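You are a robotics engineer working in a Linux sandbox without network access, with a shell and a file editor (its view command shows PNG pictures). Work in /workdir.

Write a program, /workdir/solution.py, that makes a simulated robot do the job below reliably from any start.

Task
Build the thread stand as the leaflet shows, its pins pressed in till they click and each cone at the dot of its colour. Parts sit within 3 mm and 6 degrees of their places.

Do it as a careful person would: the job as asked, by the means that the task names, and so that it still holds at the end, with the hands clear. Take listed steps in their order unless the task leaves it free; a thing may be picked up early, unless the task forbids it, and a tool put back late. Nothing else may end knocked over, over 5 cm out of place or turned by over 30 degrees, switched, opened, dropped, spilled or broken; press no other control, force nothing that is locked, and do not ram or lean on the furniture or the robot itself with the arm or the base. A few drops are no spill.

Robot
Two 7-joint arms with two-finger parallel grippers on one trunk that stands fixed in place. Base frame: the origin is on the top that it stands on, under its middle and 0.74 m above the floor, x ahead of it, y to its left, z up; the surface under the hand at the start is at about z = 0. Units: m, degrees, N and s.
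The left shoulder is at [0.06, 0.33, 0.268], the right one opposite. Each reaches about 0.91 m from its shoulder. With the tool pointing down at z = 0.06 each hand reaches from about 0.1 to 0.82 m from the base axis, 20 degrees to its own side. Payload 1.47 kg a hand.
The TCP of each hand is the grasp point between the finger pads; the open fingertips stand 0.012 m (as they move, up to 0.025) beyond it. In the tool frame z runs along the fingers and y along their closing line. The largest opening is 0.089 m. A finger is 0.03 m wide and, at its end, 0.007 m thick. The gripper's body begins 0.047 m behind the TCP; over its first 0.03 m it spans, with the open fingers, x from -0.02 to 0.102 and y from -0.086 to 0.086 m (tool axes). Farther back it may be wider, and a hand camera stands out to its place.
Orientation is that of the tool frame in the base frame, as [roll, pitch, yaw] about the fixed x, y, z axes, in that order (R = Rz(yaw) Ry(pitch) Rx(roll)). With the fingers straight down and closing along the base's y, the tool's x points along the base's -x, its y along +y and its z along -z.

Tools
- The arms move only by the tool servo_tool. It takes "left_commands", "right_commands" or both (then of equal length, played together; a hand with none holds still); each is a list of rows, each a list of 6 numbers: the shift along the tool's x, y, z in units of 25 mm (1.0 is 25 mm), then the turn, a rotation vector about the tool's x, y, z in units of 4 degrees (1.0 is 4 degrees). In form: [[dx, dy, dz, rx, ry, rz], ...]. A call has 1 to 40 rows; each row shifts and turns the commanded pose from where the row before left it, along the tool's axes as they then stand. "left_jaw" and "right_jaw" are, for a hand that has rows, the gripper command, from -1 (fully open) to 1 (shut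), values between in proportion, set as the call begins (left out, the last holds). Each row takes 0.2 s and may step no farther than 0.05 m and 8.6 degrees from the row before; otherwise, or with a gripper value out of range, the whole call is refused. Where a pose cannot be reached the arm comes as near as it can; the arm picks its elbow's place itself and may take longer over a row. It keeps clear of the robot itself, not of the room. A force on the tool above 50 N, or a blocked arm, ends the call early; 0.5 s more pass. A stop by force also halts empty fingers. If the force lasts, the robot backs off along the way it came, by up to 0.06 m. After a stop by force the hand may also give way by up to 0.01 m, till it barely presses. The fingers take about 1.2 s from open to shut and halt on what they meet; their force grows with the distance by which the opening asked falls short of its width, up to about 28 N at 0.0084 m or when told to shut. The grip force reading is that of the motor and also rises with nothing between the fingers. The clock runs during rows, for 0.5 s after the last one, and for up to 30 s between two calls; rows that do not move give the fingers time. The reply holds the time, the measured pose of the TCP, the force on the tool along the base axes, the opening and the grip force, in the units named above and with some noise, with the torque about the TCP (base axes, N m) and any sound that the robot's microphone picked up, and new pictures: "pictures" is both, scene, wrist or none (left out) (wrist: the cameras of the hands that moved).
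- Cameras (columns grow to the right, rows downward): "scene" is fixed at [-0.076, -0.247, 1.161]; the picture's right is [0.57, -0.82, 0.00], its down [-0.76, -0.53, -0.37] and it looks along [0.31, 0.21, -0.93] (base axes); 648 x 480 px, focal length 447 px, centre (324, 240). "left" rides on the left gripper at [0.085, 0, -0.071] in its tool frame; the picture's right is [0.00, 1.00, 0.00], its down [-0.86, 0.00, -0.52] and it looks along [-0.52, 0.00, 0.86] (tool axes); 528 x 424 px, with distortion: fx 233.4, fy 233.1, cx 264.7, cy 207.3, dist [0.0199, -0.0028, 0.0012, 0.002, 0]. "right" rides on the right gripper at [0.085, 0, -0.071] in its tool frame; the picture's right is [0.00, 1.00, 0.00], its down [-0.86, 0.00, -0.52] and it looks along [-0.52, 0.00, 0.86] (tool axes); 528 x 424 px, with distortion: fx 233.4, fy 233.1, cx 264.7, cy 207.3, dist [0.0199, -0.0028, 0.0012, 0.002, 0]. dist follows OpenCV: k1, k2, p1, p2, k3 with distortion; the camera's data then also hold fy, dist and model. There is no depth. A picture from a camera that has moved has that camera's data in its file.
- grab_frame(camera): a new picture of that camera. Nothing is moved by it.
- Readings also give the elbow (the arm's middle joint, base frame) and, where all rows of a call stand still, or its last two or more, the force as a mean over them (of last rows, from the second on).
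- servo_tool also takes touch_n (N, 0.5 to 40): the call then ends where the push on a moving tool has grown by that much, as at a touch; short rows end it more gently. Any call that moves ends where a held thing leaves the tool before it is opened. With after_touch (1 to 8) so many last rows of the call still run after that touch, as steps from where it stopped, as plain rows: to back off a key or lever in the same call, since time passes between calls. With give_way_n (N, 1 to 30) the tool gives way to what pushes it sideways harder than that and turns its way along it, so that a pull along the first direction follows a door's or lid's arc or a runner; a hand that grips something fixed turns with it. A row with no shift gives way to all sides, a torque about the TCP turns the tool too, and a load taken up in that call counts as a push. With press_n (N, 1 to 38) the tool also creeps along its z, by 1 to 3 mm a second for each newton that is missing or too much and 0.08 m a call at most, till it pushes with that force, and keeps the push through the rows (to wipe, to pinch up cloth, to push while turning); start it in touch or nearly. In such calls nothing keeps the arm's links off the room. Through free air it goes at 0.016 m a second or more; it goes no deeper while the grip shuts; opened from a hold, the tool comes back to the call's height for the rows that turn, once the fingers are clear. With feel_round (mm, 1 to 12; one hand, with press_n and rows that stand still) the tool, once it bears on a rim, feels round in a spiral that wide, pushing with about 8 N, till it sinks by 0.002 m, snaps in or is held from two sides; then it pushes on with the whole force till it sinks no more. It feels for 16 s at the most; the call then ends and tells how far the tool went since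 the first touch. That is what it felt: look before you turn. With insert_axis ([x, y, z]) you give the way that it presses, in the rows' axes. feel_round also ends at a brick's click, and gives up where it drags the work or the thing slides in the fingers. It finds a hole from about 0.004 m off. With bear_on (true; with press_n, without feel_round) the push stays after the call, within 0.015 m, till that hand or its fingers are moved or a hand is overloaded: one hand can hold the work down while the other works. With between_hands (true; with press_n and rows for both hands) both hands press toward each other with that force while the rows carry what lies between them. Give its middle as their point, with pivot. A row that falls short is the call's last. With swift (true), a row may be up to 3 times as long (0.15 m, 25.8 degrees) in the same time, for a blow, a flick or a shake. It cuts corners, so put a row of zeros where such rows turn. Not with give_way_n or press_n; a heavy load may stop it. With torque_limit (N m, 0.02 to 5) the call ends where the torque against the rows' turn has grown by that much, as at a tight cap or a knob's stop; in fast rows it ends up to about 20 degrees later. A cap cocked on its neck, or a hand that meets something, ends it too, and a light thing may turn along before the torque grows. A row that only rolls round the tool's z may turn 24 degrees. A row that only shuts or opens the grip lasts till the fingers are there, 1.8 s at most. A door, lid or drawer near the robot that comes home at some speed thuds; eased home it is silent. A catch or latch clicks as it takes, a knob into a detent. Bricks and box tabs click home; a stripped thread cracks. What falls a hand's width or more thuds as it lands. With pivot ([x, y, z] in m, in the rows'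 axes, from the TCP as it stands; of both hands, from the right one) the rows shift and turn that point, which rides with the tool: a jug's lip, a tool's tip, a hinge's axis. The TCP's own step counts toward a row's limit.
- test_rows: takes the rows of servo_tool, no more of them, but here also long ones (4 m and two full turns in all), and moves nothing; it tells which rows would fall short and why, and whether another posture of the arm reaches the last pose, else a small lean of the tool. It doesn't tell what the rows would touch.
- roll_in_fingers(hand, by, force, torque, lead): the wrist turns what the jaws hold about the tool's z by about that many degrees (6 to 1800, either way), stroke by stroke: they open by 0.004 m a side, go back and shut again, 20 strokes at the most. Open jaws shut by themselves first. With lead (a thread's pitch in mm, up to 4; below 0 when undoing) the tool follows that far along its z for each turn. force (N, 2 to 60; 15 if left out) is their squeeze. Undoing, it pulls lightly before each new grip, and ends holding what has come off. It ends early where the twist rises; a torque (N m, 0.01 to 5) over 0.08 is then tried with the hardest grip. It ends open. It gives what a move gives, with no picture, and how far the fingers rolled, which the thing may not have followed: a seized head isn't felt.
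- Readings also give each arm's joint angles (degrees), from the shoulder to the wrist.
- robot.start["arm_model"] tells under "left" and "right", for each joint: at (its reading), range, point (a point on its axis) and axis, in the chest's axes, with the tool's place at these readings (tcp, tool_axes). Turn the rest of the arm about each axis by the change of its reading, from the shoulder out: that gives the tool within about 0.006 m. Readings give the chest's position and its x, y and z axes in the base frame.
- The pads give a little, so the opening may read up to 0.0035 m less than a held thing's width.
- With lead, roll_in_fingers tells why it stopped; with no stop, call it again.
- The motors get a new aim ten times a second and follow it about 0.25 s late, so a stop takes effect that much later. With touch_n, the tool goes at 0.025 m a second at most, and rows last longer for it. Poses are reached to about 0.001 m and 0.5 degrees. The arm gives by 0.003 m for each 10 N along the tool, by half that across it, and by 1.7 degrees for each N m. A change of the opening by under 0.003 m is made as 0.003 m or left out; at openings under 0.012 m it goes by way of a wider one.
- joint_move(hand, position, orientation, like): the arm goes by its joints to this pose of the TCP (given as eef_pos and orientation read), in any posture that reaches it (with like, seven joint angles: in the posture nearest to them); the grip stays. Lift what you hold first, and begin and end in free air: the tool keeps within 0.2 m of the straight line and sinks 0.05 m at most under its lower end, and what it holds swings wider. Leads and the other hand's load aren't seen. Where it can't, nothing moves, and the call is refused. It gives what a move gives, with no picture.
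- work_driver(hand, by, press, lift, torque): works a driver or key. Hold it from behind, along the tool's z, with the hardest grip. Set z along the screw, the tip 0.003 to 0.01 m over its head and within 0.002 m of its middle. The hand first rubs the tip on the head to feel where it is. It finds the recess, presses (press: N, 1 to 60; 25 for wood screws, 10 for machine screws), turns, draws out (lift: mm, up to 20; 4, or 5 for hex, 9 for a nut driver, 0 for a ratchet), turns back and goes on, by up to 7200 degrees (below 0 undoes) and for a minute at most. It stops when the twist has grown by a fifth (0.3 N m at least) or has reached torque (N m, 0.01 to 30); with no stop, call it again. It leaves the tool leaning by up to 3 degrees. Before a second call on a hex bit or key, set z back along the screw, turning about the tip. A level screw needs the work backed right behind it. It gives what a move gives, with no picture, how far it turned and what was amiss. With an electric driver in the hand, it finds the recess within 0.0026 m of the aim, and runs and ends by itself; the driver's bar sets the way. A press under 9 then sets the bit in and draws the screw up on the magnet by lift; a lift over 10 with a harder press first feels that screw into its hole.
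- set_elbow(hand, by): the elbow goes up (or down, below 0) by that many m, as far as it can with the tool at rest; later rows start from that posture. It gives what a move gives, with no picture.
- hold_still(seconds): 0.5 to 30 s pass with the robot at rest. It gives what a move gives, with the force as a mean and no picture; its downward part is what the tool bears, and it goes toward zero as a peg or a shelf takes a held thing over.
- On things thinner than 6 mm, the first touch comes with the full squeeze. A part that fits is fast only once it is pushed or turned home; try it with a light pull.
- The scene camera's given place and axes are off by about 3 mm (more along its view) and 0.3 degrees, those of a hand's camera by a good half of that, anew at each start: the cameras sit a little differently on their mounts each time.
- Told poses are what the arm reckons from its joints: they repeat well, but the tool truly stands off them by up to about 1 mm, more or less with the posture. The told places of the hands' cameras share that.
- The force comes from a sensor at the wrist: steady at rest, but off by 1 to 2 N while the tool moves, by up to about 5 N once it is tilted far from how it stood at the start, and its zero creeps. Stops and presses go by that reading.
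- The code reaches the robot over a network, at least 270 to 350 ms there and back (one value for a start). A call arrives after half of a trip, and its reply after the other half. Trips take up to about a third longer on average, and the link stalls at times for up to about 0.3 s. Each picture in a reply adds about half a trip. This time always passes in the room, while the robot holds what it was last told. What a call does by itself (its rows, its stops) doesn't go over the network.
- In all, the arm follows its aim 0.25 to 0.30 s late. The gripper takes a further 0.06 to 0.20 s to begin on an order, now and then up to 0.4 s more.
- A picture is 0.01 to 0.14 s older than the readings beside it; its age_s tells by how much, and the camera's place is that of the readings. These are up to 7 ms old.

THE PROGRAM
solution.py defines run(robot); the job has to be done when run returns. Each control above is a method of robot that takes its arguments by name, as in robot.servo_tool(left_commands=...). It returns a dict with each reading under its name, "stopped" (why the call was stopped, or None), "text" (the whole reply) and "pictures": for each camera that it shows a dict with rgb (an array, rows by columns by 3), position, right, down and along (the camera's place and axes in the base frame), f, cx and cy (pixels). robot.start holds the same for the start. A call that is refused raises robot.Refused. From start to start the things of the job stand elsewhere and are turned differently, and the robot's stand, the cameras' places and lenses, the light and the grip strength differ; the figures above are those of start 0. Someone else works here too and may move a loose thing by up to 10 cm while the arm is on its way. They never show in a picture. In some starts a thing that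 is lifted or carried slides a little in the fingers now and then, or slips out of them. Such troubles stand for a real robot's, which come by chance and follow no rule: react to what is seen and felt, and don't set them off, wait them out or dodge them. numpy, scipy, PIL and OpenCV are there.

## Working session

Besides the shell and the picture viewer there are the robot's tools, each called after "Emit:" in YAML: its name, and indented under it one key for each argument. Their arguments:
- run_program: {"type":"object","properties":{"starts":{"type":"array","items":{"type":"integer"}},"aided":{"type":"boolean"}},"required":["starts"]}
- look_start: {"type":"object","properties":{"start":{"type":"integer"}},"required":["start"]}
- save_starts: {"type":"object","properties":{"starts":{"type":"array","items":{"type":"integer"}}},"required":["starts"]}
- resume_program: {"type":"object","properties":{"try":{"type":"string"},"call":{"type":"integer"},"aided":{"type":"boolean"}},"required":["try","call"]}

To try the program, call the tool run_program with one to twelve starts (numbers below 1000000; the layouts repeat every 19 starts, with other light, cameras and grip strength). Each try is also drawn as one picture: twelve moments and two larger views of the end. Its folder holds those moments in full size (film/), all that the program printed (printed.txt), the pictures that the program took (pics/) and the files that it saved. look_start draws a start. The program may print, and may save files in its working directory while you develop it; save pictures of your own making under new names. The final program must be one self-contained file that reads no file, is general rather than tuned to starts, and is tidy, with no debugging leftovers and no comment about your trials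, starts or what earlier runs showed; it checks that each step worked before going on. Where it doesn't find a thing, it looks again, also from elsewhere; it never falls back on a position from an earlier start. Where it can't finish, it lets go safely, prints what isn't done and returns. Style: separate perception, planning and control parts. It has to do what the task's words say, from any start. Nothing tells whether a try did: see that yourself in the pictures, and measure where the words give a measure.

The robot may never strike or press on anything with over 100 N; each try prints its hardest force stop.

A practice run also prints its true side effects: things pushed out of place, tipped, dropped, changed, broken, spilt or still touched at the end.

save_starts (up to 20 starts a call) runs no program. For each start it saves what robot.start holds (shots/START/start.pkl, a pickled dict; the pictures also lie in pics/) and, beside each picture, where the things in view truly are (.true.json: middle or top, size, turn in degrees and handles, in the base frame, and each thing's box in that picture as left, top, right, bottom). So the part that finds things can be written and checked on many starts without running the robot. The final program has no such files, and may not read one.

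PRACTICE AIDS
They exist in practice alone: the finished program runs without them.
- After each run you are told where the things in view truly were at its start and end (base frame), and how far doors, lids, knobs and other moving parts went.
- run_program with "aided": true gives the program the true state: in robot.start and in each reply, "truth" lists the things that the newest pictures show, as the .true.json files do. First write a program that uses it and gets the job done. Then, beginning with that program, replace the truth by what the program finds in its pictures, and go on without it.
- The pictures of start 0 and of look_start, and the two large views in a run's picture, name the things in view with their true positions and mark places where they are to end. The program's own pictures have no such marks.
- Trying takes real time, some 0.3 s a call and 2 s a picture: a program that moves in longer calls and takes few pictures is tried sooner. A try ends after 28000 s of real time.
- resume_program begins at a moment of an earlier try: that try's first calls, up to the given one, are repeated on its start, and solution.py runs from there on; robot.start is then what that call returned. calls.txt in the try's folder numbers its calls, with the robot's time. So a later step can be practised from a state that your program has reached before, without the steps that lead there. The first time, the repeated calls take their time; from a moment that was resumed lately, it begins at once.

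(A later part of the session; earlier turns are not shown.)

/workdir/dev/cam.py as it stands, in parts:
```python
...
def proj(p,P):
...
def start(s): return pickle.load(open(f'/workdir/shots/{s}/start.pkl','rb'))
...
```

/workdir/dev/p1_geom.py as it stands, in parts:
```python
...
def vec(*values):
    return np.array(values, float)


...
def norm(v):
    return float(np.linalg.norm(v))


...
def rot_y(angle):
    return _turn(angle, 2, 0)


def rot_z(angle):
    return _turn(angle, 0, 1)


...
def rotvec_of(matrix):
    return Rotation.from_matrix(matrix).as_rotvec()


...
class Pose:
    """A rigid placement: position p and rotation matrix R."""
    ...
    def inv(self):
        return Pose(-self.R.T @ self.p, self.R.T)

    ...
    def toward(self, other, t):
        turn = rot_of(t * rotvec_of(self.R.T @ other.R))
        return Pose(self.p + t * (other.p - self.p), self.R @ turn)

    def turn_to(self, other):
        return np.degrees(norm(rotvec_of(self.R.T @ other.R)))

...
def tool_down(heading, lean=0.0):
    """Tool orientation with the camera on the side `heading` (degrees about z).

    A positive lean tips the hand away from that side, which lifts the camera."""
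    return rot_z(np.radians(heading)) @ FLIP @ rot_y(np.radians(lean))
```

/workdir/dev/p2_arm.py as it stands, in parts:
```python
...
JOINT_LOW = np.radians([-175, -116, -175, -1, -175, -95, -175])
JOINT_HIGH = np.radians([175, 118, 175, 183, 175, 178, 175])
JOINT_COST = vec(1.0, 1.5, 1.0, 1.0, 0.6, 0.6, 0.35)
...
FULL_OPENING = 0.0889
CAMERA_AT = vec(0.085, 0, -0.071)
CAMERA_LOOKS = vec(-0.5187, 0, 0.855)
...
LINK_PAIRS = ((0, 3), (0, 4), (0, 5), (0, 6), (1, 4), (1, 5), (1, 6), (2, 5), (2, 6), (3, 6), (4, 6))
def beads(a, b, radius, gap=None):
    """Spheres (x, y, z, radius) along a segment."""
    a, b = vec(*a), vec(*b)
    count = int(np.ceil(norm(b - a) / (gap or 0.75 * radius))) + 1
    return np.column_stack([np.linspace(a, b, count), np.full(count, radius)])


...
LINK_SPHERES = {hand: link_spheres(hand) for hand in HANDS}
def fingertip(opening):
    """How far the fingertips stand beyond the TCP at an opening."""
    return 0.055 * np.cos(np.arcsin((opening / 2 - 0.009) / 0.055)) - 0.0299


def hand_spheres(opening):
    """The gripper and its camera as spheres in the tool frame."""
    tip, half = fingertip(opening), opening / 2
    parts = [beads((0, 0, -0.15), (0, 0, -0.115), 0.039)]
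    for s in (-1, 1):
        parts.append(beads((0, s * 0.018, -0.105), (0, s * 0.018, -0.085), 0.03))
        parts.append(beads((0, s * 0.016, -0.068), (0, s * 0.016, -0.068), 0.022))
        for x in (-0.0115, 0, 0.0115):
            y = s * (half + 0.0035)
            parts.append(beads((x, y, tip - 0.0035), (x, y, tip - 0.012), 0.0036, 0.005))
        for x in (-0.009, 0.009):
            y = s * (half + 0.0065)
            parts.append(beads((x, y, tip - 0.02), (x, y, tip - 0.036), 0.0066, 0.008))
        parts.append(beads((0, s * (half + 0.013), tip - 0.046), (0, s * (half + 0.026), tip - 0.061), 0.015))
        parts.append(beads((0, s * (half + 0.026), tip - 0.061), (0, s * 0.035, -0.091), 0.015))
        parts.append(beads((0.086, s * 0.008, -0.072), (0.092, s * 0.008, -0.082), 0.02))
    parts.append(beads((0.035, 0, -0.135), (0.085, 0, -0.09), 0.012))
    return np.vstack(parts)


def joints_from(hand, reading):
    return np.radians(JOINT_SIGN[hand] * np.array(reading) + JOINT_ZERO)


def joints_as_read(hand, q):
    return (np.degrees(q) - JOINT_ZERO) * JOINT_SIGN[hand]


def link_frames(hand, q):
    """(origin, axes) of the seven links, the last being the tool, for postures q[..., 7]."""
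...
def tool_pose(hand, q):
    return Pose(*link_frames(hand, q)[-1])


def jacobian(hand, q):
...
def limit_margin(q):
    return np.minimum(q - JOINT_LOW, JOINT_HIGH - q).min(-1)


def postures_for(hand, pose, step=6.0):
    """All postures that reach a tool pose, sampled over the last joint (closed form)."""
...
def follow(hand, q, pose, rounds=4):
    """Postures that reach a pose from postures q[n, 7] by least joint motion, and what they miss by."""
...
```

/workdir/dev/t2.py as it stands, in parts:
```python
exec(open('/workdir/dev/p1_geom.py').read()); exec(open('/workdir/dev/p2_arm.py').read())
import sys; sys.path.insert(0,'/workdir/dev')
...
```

View /workdir/view/a.png

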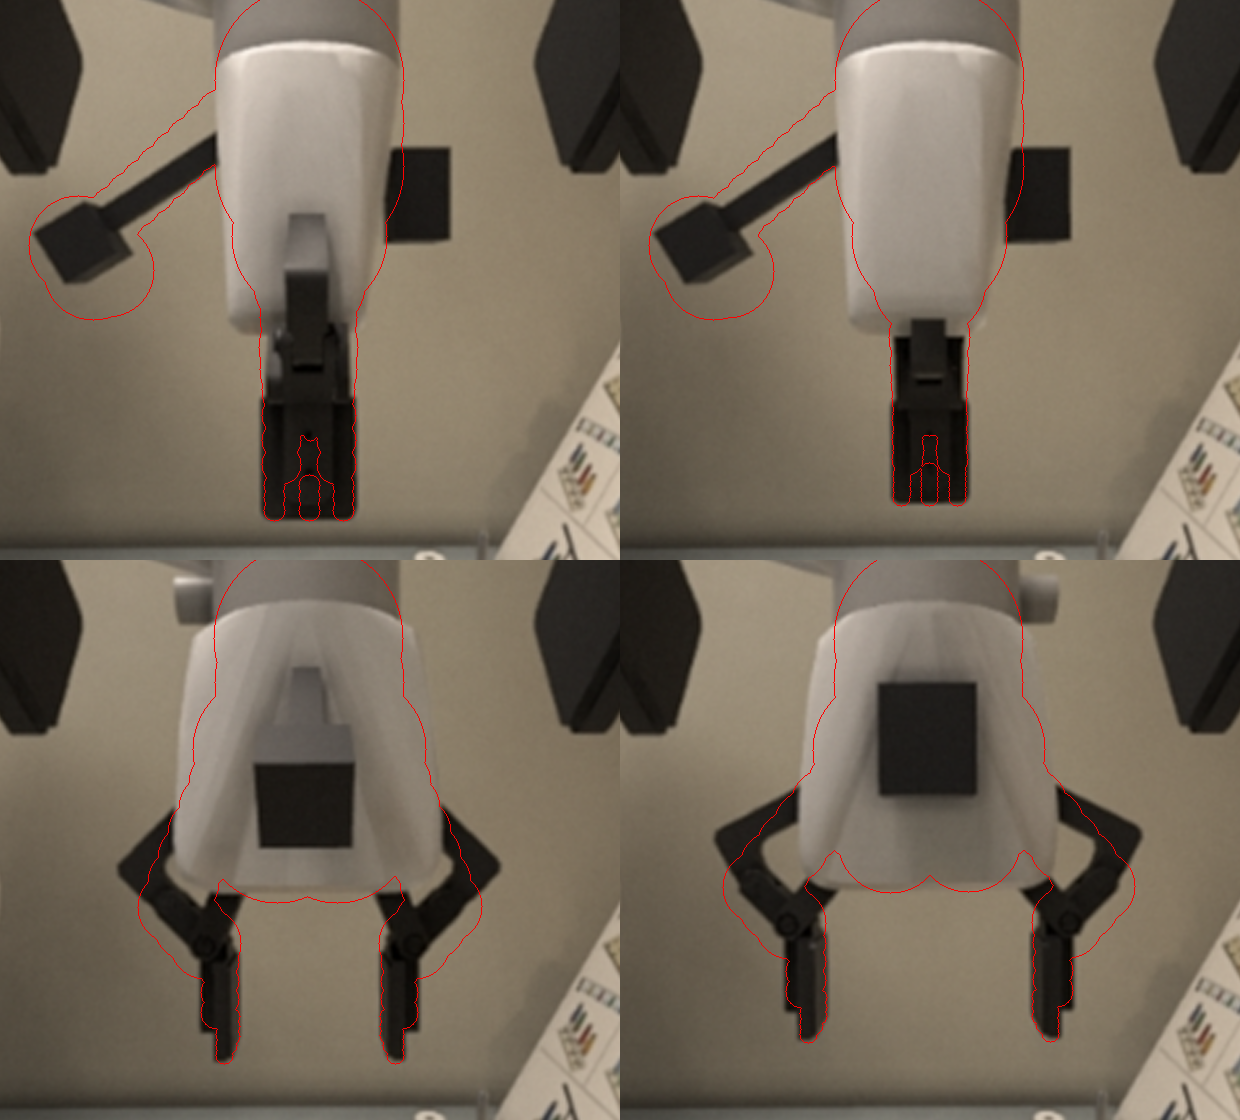

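```bash
cd /workdir; python3 - <<'E'
s=open('dev/p2_arm.py').read()
a=s.index('def hand_spheres'); b=s.index('def joints_from')
s=s[:a]+'''def hand_spheres(opening):
    """The gripper and its camera as spheres in the tool frame."""
    tip, half = fingertip(opening), opening / 2
    parts = [beads((0, 0, -0.15), (0, 0, -0.115), 0.039),
             beads((0, -0.022, -0.1), (0, 0.022, -0.1), 0.033),
             beads((0, -0.03, -0.073), (0, 0.03, -0.073), 0.027),
             beads((-0.04, 0, -0.11), (-0.04, 0, -0.095), 0.024),
             beads((0.04, 0, -0.115), (0.075, 0, -0.092), 0.011),
             beads((0.092, 0, -0.082), (0.092, 0, -0.082), 0.023)]
    for s in (-1, 1):
        for x in (-0.0115, 0, 0.0115):
            y = s * (half + 0.0035)
            parts.append(beads((x, y, tip - 0.0035), (x, y, tip - 0.009), 0.0036, 0.006))
        for x in (-0.009, 0.009):
            y = s * (half + 0.007)
            parts.append(beads((x, y, tip - 0.017), (x, y, tip - 0.036), 0.007, 0.01))
            parts.append(beads((1.6 * x, s * 0.041, -0.059), (1.6 * x, s * 0.041, -0.059), 0.012))
        knuckle = (0, s * (half + 0.034), tip - 0.076)
        parts.append(beads((0, s * (half + 0.013), tip - 0.048), knuckle, 0.013, 0.012))
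        parts.append(beads(knuckle, (0, s * 0.045, -0.087), 0.011, 0.014)[1:])
    return np.vstack(parts)


'''+s[b:]
open('dev/p2_arm.py','w').write(s)
E
cat > dev/p4_plan.py <<'E'
# =====================================================================================
# Planning: free space, postures and paths
# =====================================================================================


class Stuck(Exception):
    """A step cannot be carried out as things stand."""


@dataclass
class Solid:
    """A box with half sizes `half`; its upright edges are rounded by `corner`."""
    pose: Pose
    half: np.ndarray
    corner: float = 0.0

    def distance(self, points):
        local = np.abs((points - self.pose.p) @ self.pose.R) - self.half
        flat = local[:, :2] + self.corner
        side = np.hypot(*np.maximum(flat, 0).T) + np.minimum(flat.max(1), 0) - self.corner
        return (np.hypot(np.maximum(side, 0), np.maximum(local[:, 2], 0))
                + np.minimum(np.maximum(side, local[:, 2]), 0))

    def moved(self, pose):
        return Solid(pose @ self.pose, self.half, self.corner)


def block(low, high):
    low, high = vec(*low), vec(*high)
    return Solid(Pose((low + high) / 2), (high - low) / 2)


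def drum(radius, bottom, top, at=(0, 0)):
    return Solid(Pose((*at, (bottom + top) / 2)), vec(radius, radius, (top - bottom) / 2), radius)


HEAD_POST = np.vstack([beads((0.005, 0, 0.02), (0.005, 0, 0.08), 0.05),
                       beads((-0.08, 0, 0.1), (0.065, 0, 0.1), 0.038),
                       beads((0.005, 0, 0.1), (-0.19, 0, 0.75), 0.03),
                       beads((-0.16, 0, 0.8), (-0.16, 0, 0.8), 0.11)])
SIGHT = 0.04  # gaps wider than this do not matter


def placed_spheres(hand, q, tool):
    """The spheres of each link in the base frame, for postures q[n, 7]."""
    out = []
    for (origin, axes), local in zip(link_frames(hand, q), LINK_SPHERES[hand] + [tool]):
        out.append((origin[:, None] + local[:, :3] @ axes.transpose(0, 2, 1), local[:, 3]))
    return out


def sphere_gap(a, ra, b, rb):
    square = (a ** 2).sum(-1)[..., None] + (b ** 2).sum(-1)[..., None, :] - 2 * a @ np.swapaxes(b, -1, -2)
    return (np.sqrt(np.maximum(square, 0)) - ra[:, None] - rb).min((-1, -2))


class Space:
    """What one arm has to keep clear of."""

    def __init__(self, hand, solids, other_arm):
        self.hand, self.solids = hand, solids
        self.spheres = np.vstack([HEAD_POST, other_arm])

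    def _gap(self, centres, radii):
        points, r = centres.reshape(-1, 3), np.tile(radii, len(centres))
        gap = np.full(len(points), SIGHT)
        low, high = points.min(0) - radii.max() - SIGHT, points.max(0) + radii.max() + SIGHT
        for solid in self.solids:
            extent = np.abs(solid.pose.R) @ solid.half
            if (solid.pose.p + extent > low).all() and (solid.pose.p - extent < high).all():
                gap = np.minimum(gap, solid.distance(points) - r)
        gap = gap.reshape(len(centres), -1).min(1)
        reach = self.spheres[:, 3:]
        near = self.spheres[((self.spheres[:, :3] + reach > low) & (self.spheres[:, :3] - reach < high)).all(1)]
        if len(near):
            gap = np.minimum(gap, sphere_gap(centres, radii, near[:, :3], near[:, 3]) - 0.008)
        return gap

    def tool_gap(self, poses, tool):
        """Gap between the hand alone and the things around it, at each pose."""
        return self._gap(np.stack([pose @ tool[:, :3] for pose in poses]), tool[:, 3])

    def arm_gap(self, q, tool, with_tool=True):
        """Gap between the arm and everything else, itself included, in each posture."""
        links = placed_spheres(self.hand, np.atleast_2d(q), tool)
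        gaps = [self._gap(*link) - 0.004 for link in links[1:6]]
        gaps += [sphere_gap(*links[i], *links[j]) - 0.004 for i, j in LINK_PAIRS]
        if with_tool:
            gaps.append(self._gap(*links[6]))
        return np.min(gaps, 0)


@dataclass
class Stroke:
    """One way to run the tool along straight lines through `poses`."""
    poses: list
    tool: np.ndarray
    cost: float = 0.0
    note: object = None
    posture: np.ndarray = None

    def samples(self, spacing):
        out = [self.poses[0]]
        for a, b in zip(self.poses, self.poses[1:]):
            count = max(1, int(np.ceil(max(norm(b.p - a.p) / spacing, a.turn_to(b) / 15))))
            out += [a.toward(b, (i + 1) / count) for i in range(count)]
        return out


def posture_cost(hand, q):
    """Prefers the plain posture, away from joint limits and from a stretched or folded arm."""
    weakest = np.linalg.svd(jacobian(hand, q), compute_uv=False)[..., -1]
    return (4 * np.maximum(0.25 - limit_margin(q), 0) + 40 * np.maximum(0.05 - weakest, 0)
            + 0.15 * np.abs(q[..., 4]) + 0.15 * np.abs(q[..., 2]))


def best_stroke(space, strokes, start, least=0.001, roomy=0.012, tool_space=None):
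    """The cheapest stroke with a posture in which the whole arm runs it freely, or None."""
    hand, options = space.hand, []
    for stroke in strokes:
        gap = (tool_space or space).tool_gap(stroke.samples(0.012), stroke.tool).min()
        if gap < least:
            continue
        postures = postures_for(hand, stroke.poses[0])
        if len(postures):
            travel = np.linalg.norm((postures - start) * JOINT_COST, axis=1)
            costs = stroke.cost + 2 * max(1 - gap / roomy, 0) + 0.5 * travel + posture_cost(hand, postures)
            options.append((costs.min(), stroke, postures, costs))
    best, best_cost = None, np.inf
    for bound, stroke, postures, costs in sorted(options, key=lambda option: option[0]):
        if bound >= best_cost:
            break
        postures, costs = postures[costs < best_cost], costs[costs < best_cost]
        q, penalty = postures, np.zeros(len(postures))
        for pose in stroke.samples(0.04):
            before = q
            q, missed = follow(hand, q, pose)
            gap = space.arm_gap(q, stroke.tool, with_tool=False)
            penalty = np.maximum(penalty, 3 * np.maximum(1 - gap / 0.025, 0) ** 2 + posture_cost(hand, q))
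            keep = ((missed < 3e-4) & (gap > 0.002) & (limit_margin(q) > np.radians(4))
                    & (np.abs(q - before).max(1) < 0.5))
            q, postures, costs, penalty = q[keep], postures[keep], costs[keep], penalty[keep]
            if not len(q):
                break
        if len(q):
            total = costs + penalty - posture_cost(hand, postures)
            if total.min() < best_cost:
                best, best_cost = stroke, total.min()
                best.posture = postures[np.argmin(total)]
    return best


class PathFinder:
    """Joint-space paths: straight where that is free, else by two random trees."""

    def __init__(self, space, tool, start, goal, margin):
        self.space, self.tool, self.margin = space, tool, margin
        self.ends = np.array([start, goal])
        self.end_gaps = space.arm_gap(self.ends, tool)
        self.random = np.random.default_rng(0)

    def free_share(self, a, b):
        """The share of the way from a to b that is free; near the ends less room is asked for."""
        share = np.linspace(0, 1, int(np.abs((b - a) * JOINT_COST).sum() / 0.04) + 2)
        q = a + share[:, None] * (b - a)
        away = np.linalg.norm((q[:, None] - self.ends) * JOINT_COST, axis=2)
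        needed = np.minimum(self.margin, (self.end_gaps - 0.001 + 0.015 * away).min(1))
        blocked = np.flatnonzero(self.space.arm_gap(q, self.tool) < needed)
        return 1.0 if not len(blocked) else share[max(blocked[0] - 2, 0)]

    def _grow(self, tree, target):
        nearest = int(np.argmin([norm((node - target) * JOINT_COST) for node, _ in tree]))
        origin = tree[nearest][0]
        share = self.free_share(origin, target)
        if share * norm(target - origin) > 0.03 or share == 1:
            tree.append((origin + share * (target - origin), nearest))
        return share == 1

    def _shorten(self, path):
        for _ in range(2):
            short, i = [path[0]], 0
            while i < len(path) - 1:
                i = next(j for j in range(len(path) - 1, i, -1)
                         if j == i + 1 or self.free_share(path[i], path[j]) == 1)
                short.append(path[i])
            path = short[::-1]
        return path

    def _via(self, tries=60):
        """The shortest of some ways over one posture in between."""
        a, b = self.ends
        spread = self.random.uniform(0.1, 0.6, (tries * 3, 1)) * self.random.normal(size=(tries * 3, 7))
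        vias = np.clip(a + self.random.uniform(0, 1, (tries * 3, 1)) * (b - a) + spread,
                       JOINT_LOW + 0.1, JOINT_HIGH - 0.1)
        vias = vias[self.space.arm_gap(vias, self.tool) > self.margin]
        lengths = sum(np.linalg.norm((vias - end) * JOINT_COST, axis=1) for end in self.ends)
        for via in vias[np.argsort(lengths)[:tries]]:
            if self.free_share(a, via) == 1 and self.free_share(b, via) == 1:
                return [a, via, b]
        return None

    def find(self, rounds=300):
        if self.free_share(*self.ends) == 1:
            return list(self.ends)
        path = self._via()
        if path:
            return path
        trees = [[(end, -1)] for end in self.ends]
        for i in range(rounds):
            mine, other = trees[i % 2], trees[1 - i % 2]
            around = mine[self.random.integers(len(mine))][0]
            target = around + self.random.normal(size=7) * self.random.choice([0.25, 0.5, 0.9])
            count = len(mine)
            self._grow(mine, np.clip(target, JOINT_LOW + 0.1, JOINT_HIGH - 0.1))
            if len(mine) > count and self._grow(other, mine[-1][0]):
                halves = []
                for tree in trees:
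                    chain, k = [], len(tree) - 1
                    while k >= 0:
                        chain.append(tree[k][0])
                        k = tree[k][1]
                    halves.append(chain)
                return self._shorten(halves[0][::-1] + halves[1][1:])
        return None


def split_for_joint_move(hand, a, b):
    """Cuts a joint-space line into pieces along which the tool neither swings wide nor sinks."""
    points = link_frames(hand, np.linspace(a, b, 15))[-1][0]
    chord = np.linspace(points[0], points[-1], 15)
    swing = np.linalg.norm(points - chord, axis=1).max()
    if swing < 0.14 and points[:, 2].min() > min(points[0, 2], points[-1, 2]) - 0.035:
        return [b]
    middle = (a + b) / 2
    return split_for_joint_move(hand, a, middle) + split_for_joint_move(hand, middle, b)


E
cat > dev/xlib2.py <<'E'
import pickle, time
def rpy(o): return Rotation.from_euler('xyz', o, degrees=True).as_matrix()
class X:
    def __init__(s,robot,things=None):
        s.r=robot; s.last=robot.start; s.log=[]; s.aim={}; s.things={}; s.held={'left':None,'right':None}
        s.note(robot.start)
        pads=np.array([t['centre'] for t in s.things.get('felt pad',[])])
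        s.dx,s.dy=things or (pads[:,0].max()-0.333,pads[:,1].max()-0.32)
    def note(s,r):
        T=r.get('truth') or []
        if isinstance(T,dict): T=T.get('things',T)
        for t in T:
            l=s.things.setdefault(t['name'],[])
            l[:]=[u for u in l if norm(vec(*u['centre'])-t['centre'])>0.02 and t['name'] in('felt pad','spool pin','cone holder')]+[t]
    def q(s,h): return joints_from(h,s.last[h+'_joint angles'])
    def pose(s,h): return Pose(s.last[h+'_eef_pos'],rpy(s.last[h+'_orientation']))
    def tool(s,h,w=None):
        t=hand_spheres(s.last[h+'_opening'] if w is None else w)
        return t if s.held[h] is None else np.vstack([t,s.held[h]])
    def space(s,h,skip=None):
        o='left' if h=='right' else 'right'; dx,dy=s.dx,s.dy
        S=[block((-2,-2,-1),(2,2,0)),block((-2,0.565+dy,0),(2,2,2)),block((0.8+dx,-2,0),(2,2,2)),block((0.55+dx,-0.2+dy,0),(0.8,0.1+dy,0.11)),
           Solid(Pose((0.66+dx,0.31+dy,0.125),rot_y(0.55)),vec(0.02,0.22,0.165)),block((0.48+dx,0.14+dy,0),(0.52+dx,0.39+dy,0.11))]
        for n,l in s.things.items():
            for t in l:
                if skip is not None and norm(vec(*t['centre'])[:2]-skip[:2])<0.01: continue
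                sz=vec(*t['size'])/2
                if 20<t['tilt']<160: sz=vec(0.06,0.06,0.03)
                if 'base' in n: S.append(Solid(Pose((*t['centre'][:2],0.01),rot_z(np.radians(t['yaw']))),vec(sz[0],sz[1],0.01))); sz=vec(0.012,0.012,sz[2])
                S.append(Solid(Pose(t['centre'],rot_z(np.radians(t['yaw']))),sz))
        oa=np.vstack([np.column_stack([c[0],r]) for c,r in placed_spheres(o,s.q(o)[None],s.tool(o))])
        return Space(h,S,oa)
    def travel(s,h,q):
        path=PathFinder(s.space(h),s.tool(h),s.q(h),q,0.02).find()
        if path is None: print('NO PATH'); return False
        for a,b in zip(path,path[1:]):
            for c in split_for_joint_move(h,a,b):
                P=tool_pose(h,c); o=Rotation.from_matrix(P.R).as_euler('xyz',degrees=True)
                try: s.last=s.r.joint_move(hand=h,position=P.p.tolist(),orientation=o.tolist(),like=joints_as_read(h,c).tolist())
                except s.r.Refused as e: print('REFUSED',e,np.degrees(c).round()); return False
                d=np.degrees(np.abs(s.q(h)-c).max())
                if d>4 or s.last['stopped']: print('jm dev',round(d,1),s.last['stopped'],np.degrees(c).round(),np.degrees(s.q(h)).round())
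                s.aim[h]=P
        return True
    def rows(s,a,b,step=0.04,n=None):
        n=n or max(1,int(np.ceil(max(norm(b.p-a.p)/step,a.turn_to(b)/7.5))))
        out=[]
        for i in range(n):
            d=a.toward(b,i/n).inv()@a.toward(b,(i+1)/n); out.append((d.p/0.025).tolist()+(np.degrees(rotvec_of(d.R))/4).tolist())
        return out
    def call(s,h,rows,w=None,**k):
        k[h+'_commands']=rows
        if w is not None: k[h+'_jaw']=float(np.clip(1-2*w/FULL_OPENING,-1,1))
        s.last=s.r.servo_tool(**k); return s.last
    def go(s,h,P,w=None,step=0.03,say='',**k):
        r=s.call(h,s.rows(s.pose(h),P,step),w,**k)
        if say: s.say(h,say,P)
        return r
    def say(s,h,msg,P=None):
        r=s.last; extra=[l for l in r['text'].split('\n') if not l.startswith(('left_','right_','time','chest','head','pictures'))]
        print(msg,'t',r['time'],'p',r[h+'_eef_pos'],'' if P is None else ((s.pose(h).p-P.p)*1e3).round(1),'F',r[h+'_force'],'T',r[h+'_wrist_torque'],'w',r[h+'_opening'],r[h+'_grip_force'],extra or '')
    def jaw(s,h,w): return s.call(h,[[0]*6],w)
    def snap(s,h,name=None):
        r=s.r.grab_frame(camera=h); p=r['pictures'][h]; s.note(r)
        s.log.append(dict(name=name,cam=h,pic=p,last={k:v for k,v in s.last.items() if k not in('pictures','truth')},truth=r.get('truth')))
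        return p
    def look(s,h,t,d,headings,lean,name=None,snap=True):
        st=[]
        for hd in headings:
            R=tool_down(hd,lean); st.append(Stroke([Pose(vec(*t)-d*R@CAMERA_LOOKS-R@CAMERA_AT,R)],s.tool(h)))
        b=best_stroke(s.space(h),st,s.q(h),least=0.012,roomy=0.03)
        if b is None: print('no view',name); return
        if s.travel(h,b.posture) and snap: return s.snap(h,name)
    def save(s): pickle.dump(s.log,open('log.pkl','wb'))
E
cat > dev/mk.sh <<'E'
cat dev/p1_geom.py dev/p2_arm.py dev/p4_plan.py dev/xlib2.py - > solution.py
E
sh dev/mk.sh <<'E'
def run(robot):
    x=X(robot); t0=time.time(); print(type(robot.start['truth']))
    A=range(0,360,20); T=x.things
    b=T['thread stand base'][0]; B=Pose((*b['centre'][:2],0.02),rot_z(np.radians(b['yaw']))); y=b['yaw']
    x.look('left',(0.3,0.2+x.dy,0),0.4,A,30,'tray')
    x.look('right',(0.33,-0.42+x.dy,0),0.42,A,30,'trayR')
    if 'thread guide' in T and T['thread guide'][0]['tilt']>100:
        g=T['thread guide'][0]
        x.look('right',g['centre'],0.17,A,30,'guide top')
        x.look('right',g['centre'],0.17,[g['yaw']+90,g['yaw']-90],-15,'guide side')
        x.look('right',g['centre'],0.17,[g['yaw'],g['yaw']+180],-15,'guide end')
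        m=vec(*T['guide mast'][0]['centre'])
        x.look('right',m+[0,0,0.07],0.15,[180,160,200],-35,'mast')
        x.look('right',m+[0,0,0.1],0.15,A,25,'mast top')
        x.look('right',m-[0,0,0.06],0.17,[250,270,230],-15,'mast foot')
        x.look('left',B.p,0.25,A,30,'base top')
        x.look('left',B@[0.03,0,0],0.14,A,30,'base top near')
        x.look('left',B@[0.03,0,0],0.15,[y+90,y-90],-20,'base side')
        x.look('left',B@[0.0,0,0],0.15,[y,y+180],-15,'base end')
        x.look('left',(0.5+x.dx,0.298+x.dy,0.08),0.14,[180,170,190],-30,'pin')
        x.look('left',(0.42+x.dx,0.365+x.dy,0.04),0.14,A,30,'holder top')
        x.look('left',(0.42+x.dx,0.2+x.dy,0.03),0.15,[250,230,270],-20,'holder side')
        x.look('left',(0.333+x.dx,0.21+x.dy,0.017),0.14,A,30,'pad top')
        x.look('left',(0.333+x.dx,0.21+x.dy,0.017),0.15,[270,250,290],-20,'pad side')
    else:
        c=vec(*T['red overlocking cone'][0]['centre'])
        x.look('right',c,0.17,A,30,'lying top')
        x.look('right',c+[0,-0.04,0],0.16,[270,280,290,260],-20,'lying bottom')
        c=vec(*T['yellow overlocking cone'][0]['centre'])
        x.look('right',c+[0,0,0.05],0.14,A,30,'cone top')
        x.look('right',c,0.17,[90,110,130,70],-30,'cone side')
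        g=T['thread guide'][0]
        x.look('right',g['centre'],0.25,A,30,'guide top')
        x.look('right',g['centre'],0.17,[g['yaw']-90],-25,'guide side')
    print('real',time.time()-t0,x.last['time'])
    x.save()
E
```

```text
(no output)
```

Emit:
run_program:
  starts: [2,5]
  aided: true

```text
start 2: the program ran to its end; ended at 69 s after 37 calls; force stops 0; side effects: none; picture: runs/005_start2/film.png
truly, at the start (base frame, m): thread stand base middle [0.282, -0.069, 0.024], turned 139.0 degrees; felt pad middle [0.245, 0.32, 0.013], turned -90.0 degrees; cone holder middle [0.42, 0.365, 0.029], turned -90.0 degrees; blue overlocking cone middle [0.205, -0.422, 0.064], turned 26.0 degrees; felt pad middle [0.245, 0.21, 0.013], turned -90.0 degrees; cone holder middle [0.494, 0.461, 0.02], turned -133.0 degrees; green overlocking cone middle [0.329, -0.419, 0.064], turned -59.0 degrees; felt pad middle [0.333, 0.32, 0.013], turned -90.0 degrees; cone holder middle [0.42, 0.231, 0.029], turned -90.0 degrees; red overlocking cone middle [0.256, -0.314, 0.064], turned -89.0 degrees; felt pad middle [0.333, 0.21, 0.013], turned -90.0 degrees; cone holder middle [0.42, 0.164, 0.029], turned -90.0 degrees; yellow overlocking cone middle [0.389, -0.328, 0.064], turned -136.0 degrees; guide mast middle [0.482, -0.379, 0.109], turned -89.0 degrees; thread guide middle [0.301, -0.59, 0.013], turned 9.0 degrees; spool pin middle [0.5, 0.365, 0.057], turned -90.0 degrees
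truly, at the end (base frame, m): thread stand base middle [0.282, -0.069, 0.024], turned 139.0 degrees; felt pad middle [0.245, 0.32, 0.013], turned -90.0 degrees; cone holder middle [0.42, 0.365, 0.029], turned -90.0 degrees; blue overlocking cone middle [0.205, -0.422, 0.064], turned 26.0 degrees; felt pad middle [0.245, 0.21, 0.013], turned -90.0 degrees; cone holder middle [0.494, 0.461, 0.02], turned -133.0 degrees; green overlocking cone middle [0.329, -0.419, 0.064], turned -59.0 degrees; felt pad middle [0.333, 0.32, 0.013], turned -90.0 degrees; cone holder middle [0.42, 0.231, 0.029], turned -90.0 degrees; red overlocking cone middle [0.256, -0.314, 0.064], turned -89.0 degrees; felt pad middle [0.333, 0.21, 0.013], turned -90.0 degrees; cone holder middle [0.42, 0.164, 0.029], turned -90.0 degrees; yellow overlocking cone middle [0.389, -0.328, 0.064], turned -136.0 degrees; guide mast middle [0.482, -0.379, 0.109], turned -89.0 degrees; thread guide middle [0.301, -0.59, 0.013], turned 9.0 degrees; spool pin middle [0.5, 0.365, 0.057], turned -90.0 degrees
<class 'list'>
jm dev 9.4 None [-16.   2. -23.  40. -14.  49. -38.] [ -6.   2. -32.  40. -13.  49. -38.]
no view mast foot
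no view pin
jm dev 4.2 None [ -1. -10.  16.  29. -51.  13. 101.] [ -5. -10.  20.  29. -49.  12.  99.]
real 63.94447302818298 68.1

start 5: the program ran to its end; ended at 36 s after 20 calls; force stops 0; side effects: none; picture: runs/005_start5/film.png
truly, at the start (base frame, m): thread stand base middle [0.273, -0.044, 0.024], turned 15.0 degrees; felt pad middle [0.245, 0.32, 0.013], turned -90.0 degrees; cone holder middle [0.42, 0.365, 0.029], turned -90.0 degrees; blue overlocking cone middle [0.266, -0.428, 0.064], turned 119.0 degrees; felt pad middle [0.245, 0.21, 0.013], turned -90.0 degrees; cone holder middle [0.451, 0.505, 0.02], turned 170.0 degrees; green overlocking cone middle [0.356, -0.443, 0.064], turned -107.0 degrees; felt pad middle [0.333, 0.32, 0.013], turned -90.0 degrees; cone holder middle [0.42, 0.231, 0.029], turned -90.0 degrees; red overlocking cone middle [0.228, -0.186, 0.022], turned 0.0 degrees; felt pad middle [0.333, 0.21, 0.013], turned -90.0 degrees; cone holder middle [0.42, 0.164, 0.029], turned -90.0 degrees; yellow overlocking cone middle [0.386, -0.301, 0.064], turned -9.0 degrees; guide mast middle [0.49, -0.385, 0.109], turned -90.0 degrees; thread guide middle [0.365, -0.506, 0.023], turned 0.0 degrees; spool pin middle [0.5, 0.365, 0.057], turned -90.0 degrees
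truly, at the end (base frame, m): thread stand base middle [0.273, -0.044, 0.024], turned 15.0 degrees; felt pad middle [0.245, 0.32, 0.013], turned -90.0 degrees; cone holder middle [0.42, 0.365, 0.029], turned -90.0 degrees; blue overlocking cone middle [0.266, -0.428, 0.064], turned 119.0 degrees; felt pad middle [0.245, 0.21, 0.013], turned -90.0 degrees; cone holder middle [0.451, 0.505, 0.02], turned 170.0 degrees; green overlocking cone middle [0.356, -0.443, 0.064], turned -107.0 degrees; felt pad middle [0.333, 0.32, 0.013], turned -90.0 degrees; cone holder middle [0.42, 0.231, 0.029], turned -90.0 degrees; red overlocking cone middle [0.228, -0.186, 0.022], turned 0.0 degrees; felt pad middle [0.333, 0.21, 0.013], turned -90.0 degrees; cone holder middle [0.42, 0.164, 0.029], turned -90.0 degrees; yellow overlocking cone middle [0.386, -0.301, 0.064], turned -9.0 degrees; guide mast middle [0.49, -0.385, 0.109], turned -90.0 degrees; thread guide middle [0.365, -0.506, 0.023], turned 0.0 degrees; spool pin middle [0.5, 0.365, 0.057], turned -90.0 degrees
<class 'list'>
jm dev 61.7 None [ 38. -93. -25.   5. -73.  29. -24.] [ -16.  -68.   -5.   18. -112.  -32.   30.]
real 32.8025279045105 35.4
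```

```bash
cd /workdir; cat > dev/mont.py <<'E'
import pickle,cv2,numpy as np,sys
def mont(ims,cols,path='/workdir/view/a.png'):
    h=max(i.shape[0] for i in ims); w=max(i.shape[1] for i in ims)
    ims=[cv2.copyMakeBorder(i,0,h-i.shape[0],0,w-i.shape[1],0) for i in ims]
    while len(ims)%cols: ims.append(np.zeros_like(ims[0]))
    cv2.imwrite(path,np.vstack([np.hstack(ims[i:i+cols]) for i in range(0,len(ims),cols)]))
def lab(im,t):
    im=np.ascontiguousarray(im); cv2.putText(im,str(t),(3,14),0,0.5,(0,255,255),1); return im
def crop(p,c=(264,190),r=(120,110),sc=2):
    return cv2.resize(p['rgb'][c[1]-r[1]:c[1]+r[1],c[0]-r[0]:c[0]+r[0],::-1],None,fx=sc,fy=sc,interpolation=cv2.INTER_CUBIC)[::-1,::-1]
def load(r): return pickle.load(open(f'/workdir/runs/{r}/log.pkl','rb'))
E
python3 - <<'E'
import sys; sys.path.insert(0,'/workdir/dev')
from mont import *
L=load('005_start2')+load('005_start5'); print([l['name'] for l in L])
N={l['name']:l for l in load('005_start2')}
mont([lab(crop(N[n]['pic'],(264,207)),n) for n in ('base top near','base side','base end','holder top','holder side','pad top','pad side','guide top','guide side')],3)
M={l['name']:l for l in load('005_start5')}
mont([lab(crop(N[n]['pic'],(264,207)),n) for n in ('guide end','mast','mast top')]+[lab(crop(M[n]['pic'],(264,207)),n) for n in ('lying top','lying bottom','cone top','cone side','guide top','guide side')],3,'/workdir/view/b.png')
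E
```

```text
['tray', 'trayR', 'guide top', 'guide side', 'guide end', 'mast', 'mast top', 'base top', 'base top near', 'base side', 'base end', 'holder top', 'holder side', 'pad top', 'pad side', 'tray', 'trayR', 'lying top', 'lying bottom', 'cone top', 'cone side', 'guide top', 'guide side']
```

View /workdir/view/a.png

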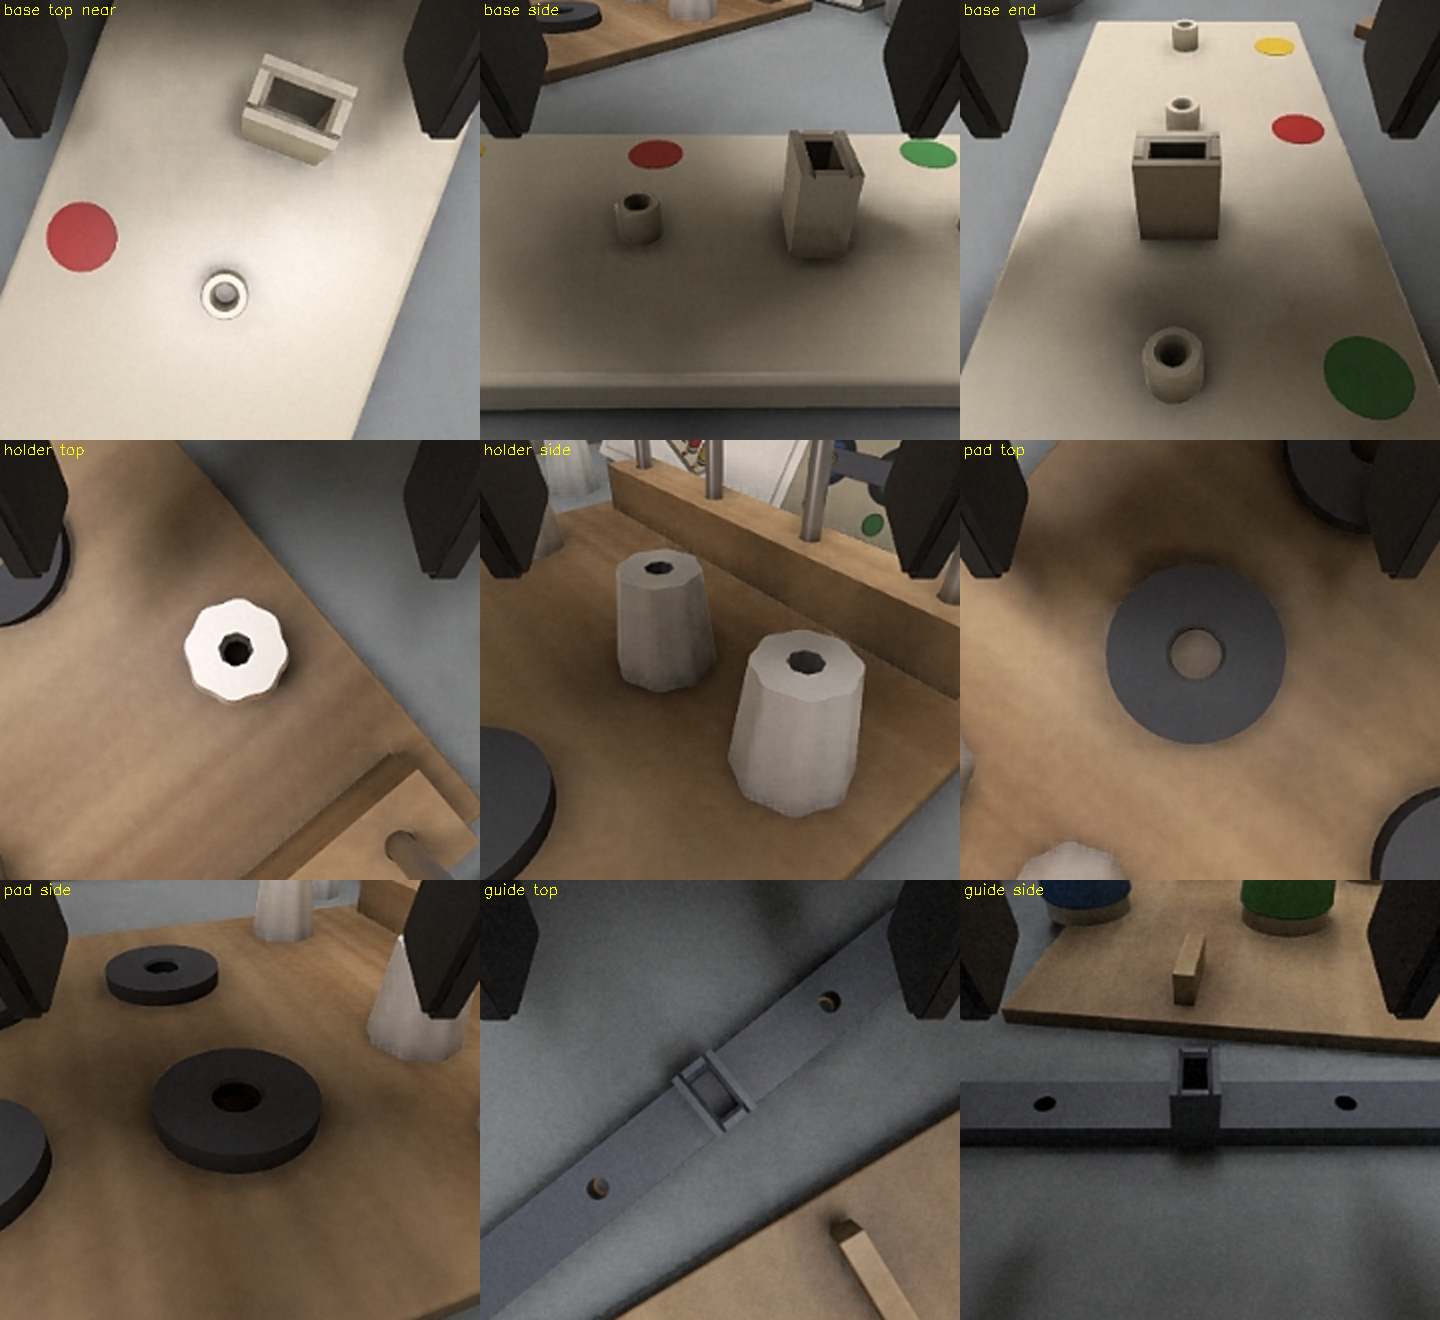

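View /workdir/view/b.png

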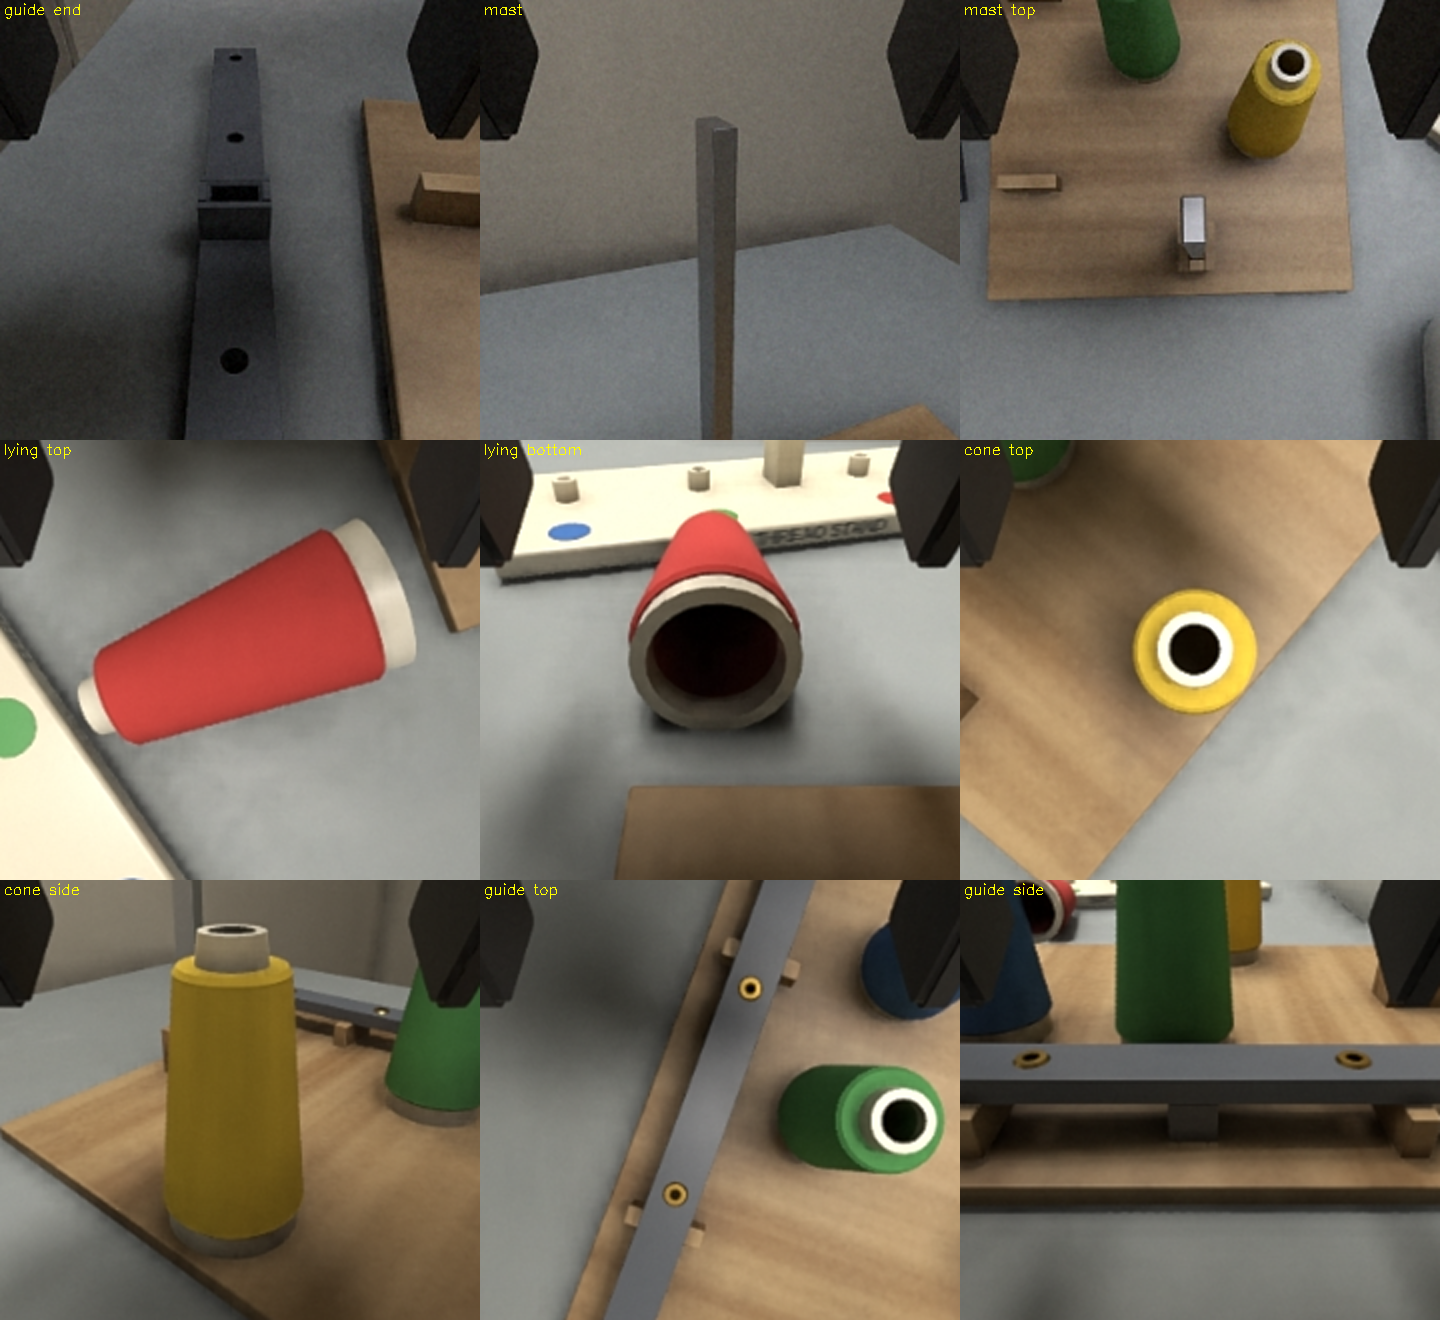

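```bash
cd /workdir; cat > dev/rect.py <<'E'
import sys; sys.path.insert(0,'/workdir/dev')
from mont import *; from cam import *
def rect(p,o,ex,ey,w,h,res,grid=0.01,gam=0.7):
    ex=np.array(ex,float); ey=np.array(ey,float)
    xs=np.arange(-w,w,res); ys=np.arange(h,-h,-res)
    P=np.array(o)+xs[None,:,None]*ex+ys[:,None,None]*ey
    uv=proj(p,P).astype(np.float32); im=cv2.remap(p['rgb'][:,:,::-1].copy(),uv[...,0],uv[...,1],cv2.INTER_CUBIC)
    im=(255*(im/255.)**gam).astype(np.uint8)
    for x in np.arange(-round(w/grid),round(w/grid)+1)*grid:
        for y in np.arange(-round(h/grid),round(h/grid)+1)*grid:
            cv2.circle(im,(int(round((x+w)/res)),int(round((h-y)/res))),2 if abs(x)<1e-6 or abs(y)<1e-6 else 1,(255,255,0),-1)
    return im
def side(p,o,w,h,res):
    d=np.array(o)-p['position']; d[2]=0; d/=np.linalg.norm(d)
    return rect(p,o,np.cross(d,[0,0,1]),[0,0,1],w,h,res)
E
python3 - <<'E'
import sys; sys.path.insert(0,'/workdir/dev')
from rect import *
N={l['name']:l['pic'] for l in load('005_start2')}; M={l['name']:l['pic'] for l in load('005_start5')}
a=np.radians(139); ex=np.array([np.cos(a),np.sin(a),0]); ey=np.array([-np.sin(a),np.cos(a),0]); o=np.array([0.282,-0.069,0])
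A=rect(N['base top'],o+[0,0,0.018],ex,ey,0.18,0.07,0.00025)
B=rect(N['base side'],o+ey*0.01+[0,0,0.03]+ex*0.03,ex,[0,0,1],0.06,0.03,0.000125)
C=rect(N['base end'],o+[0,0,0.047],ex,ey,0.03,0.03,0.000125)
mont([A,np.hstack([B,C])],1)
g=np.array([0.301,-0.59,0]); a=np.radians(9); gx=np.array([np.cos(a),np.sin(a),0]); gy=np.array([-np.sin(a),np.cos(a),0])
ims=[side(M['cone side'],[0.386,-0.301,0.069],0.035,0.07,0.00015),
 np.vstack([rect(M['cone top'],[0.386,-0.301,0.119],[1,0,0],[0,1,0],0.035,0.035,0.00015),rect(N['pad top'],[0.333,0.21,0.017],[1,0,0],[0,1,0],0.035,0.035,0.00015)]),
 np.vstack([rect(N['holder top'],[0.42,0.365,0.049],[1,0,0],[0,1,0],0.035,0.035,0.00015),rect(N['guide top'],g+[0,0,0.026],gx,gy,0.035,0.035,0.00015)])]
mont(ims,3,'/workdir/view/b.png')
E
```

```text
(no output)
```

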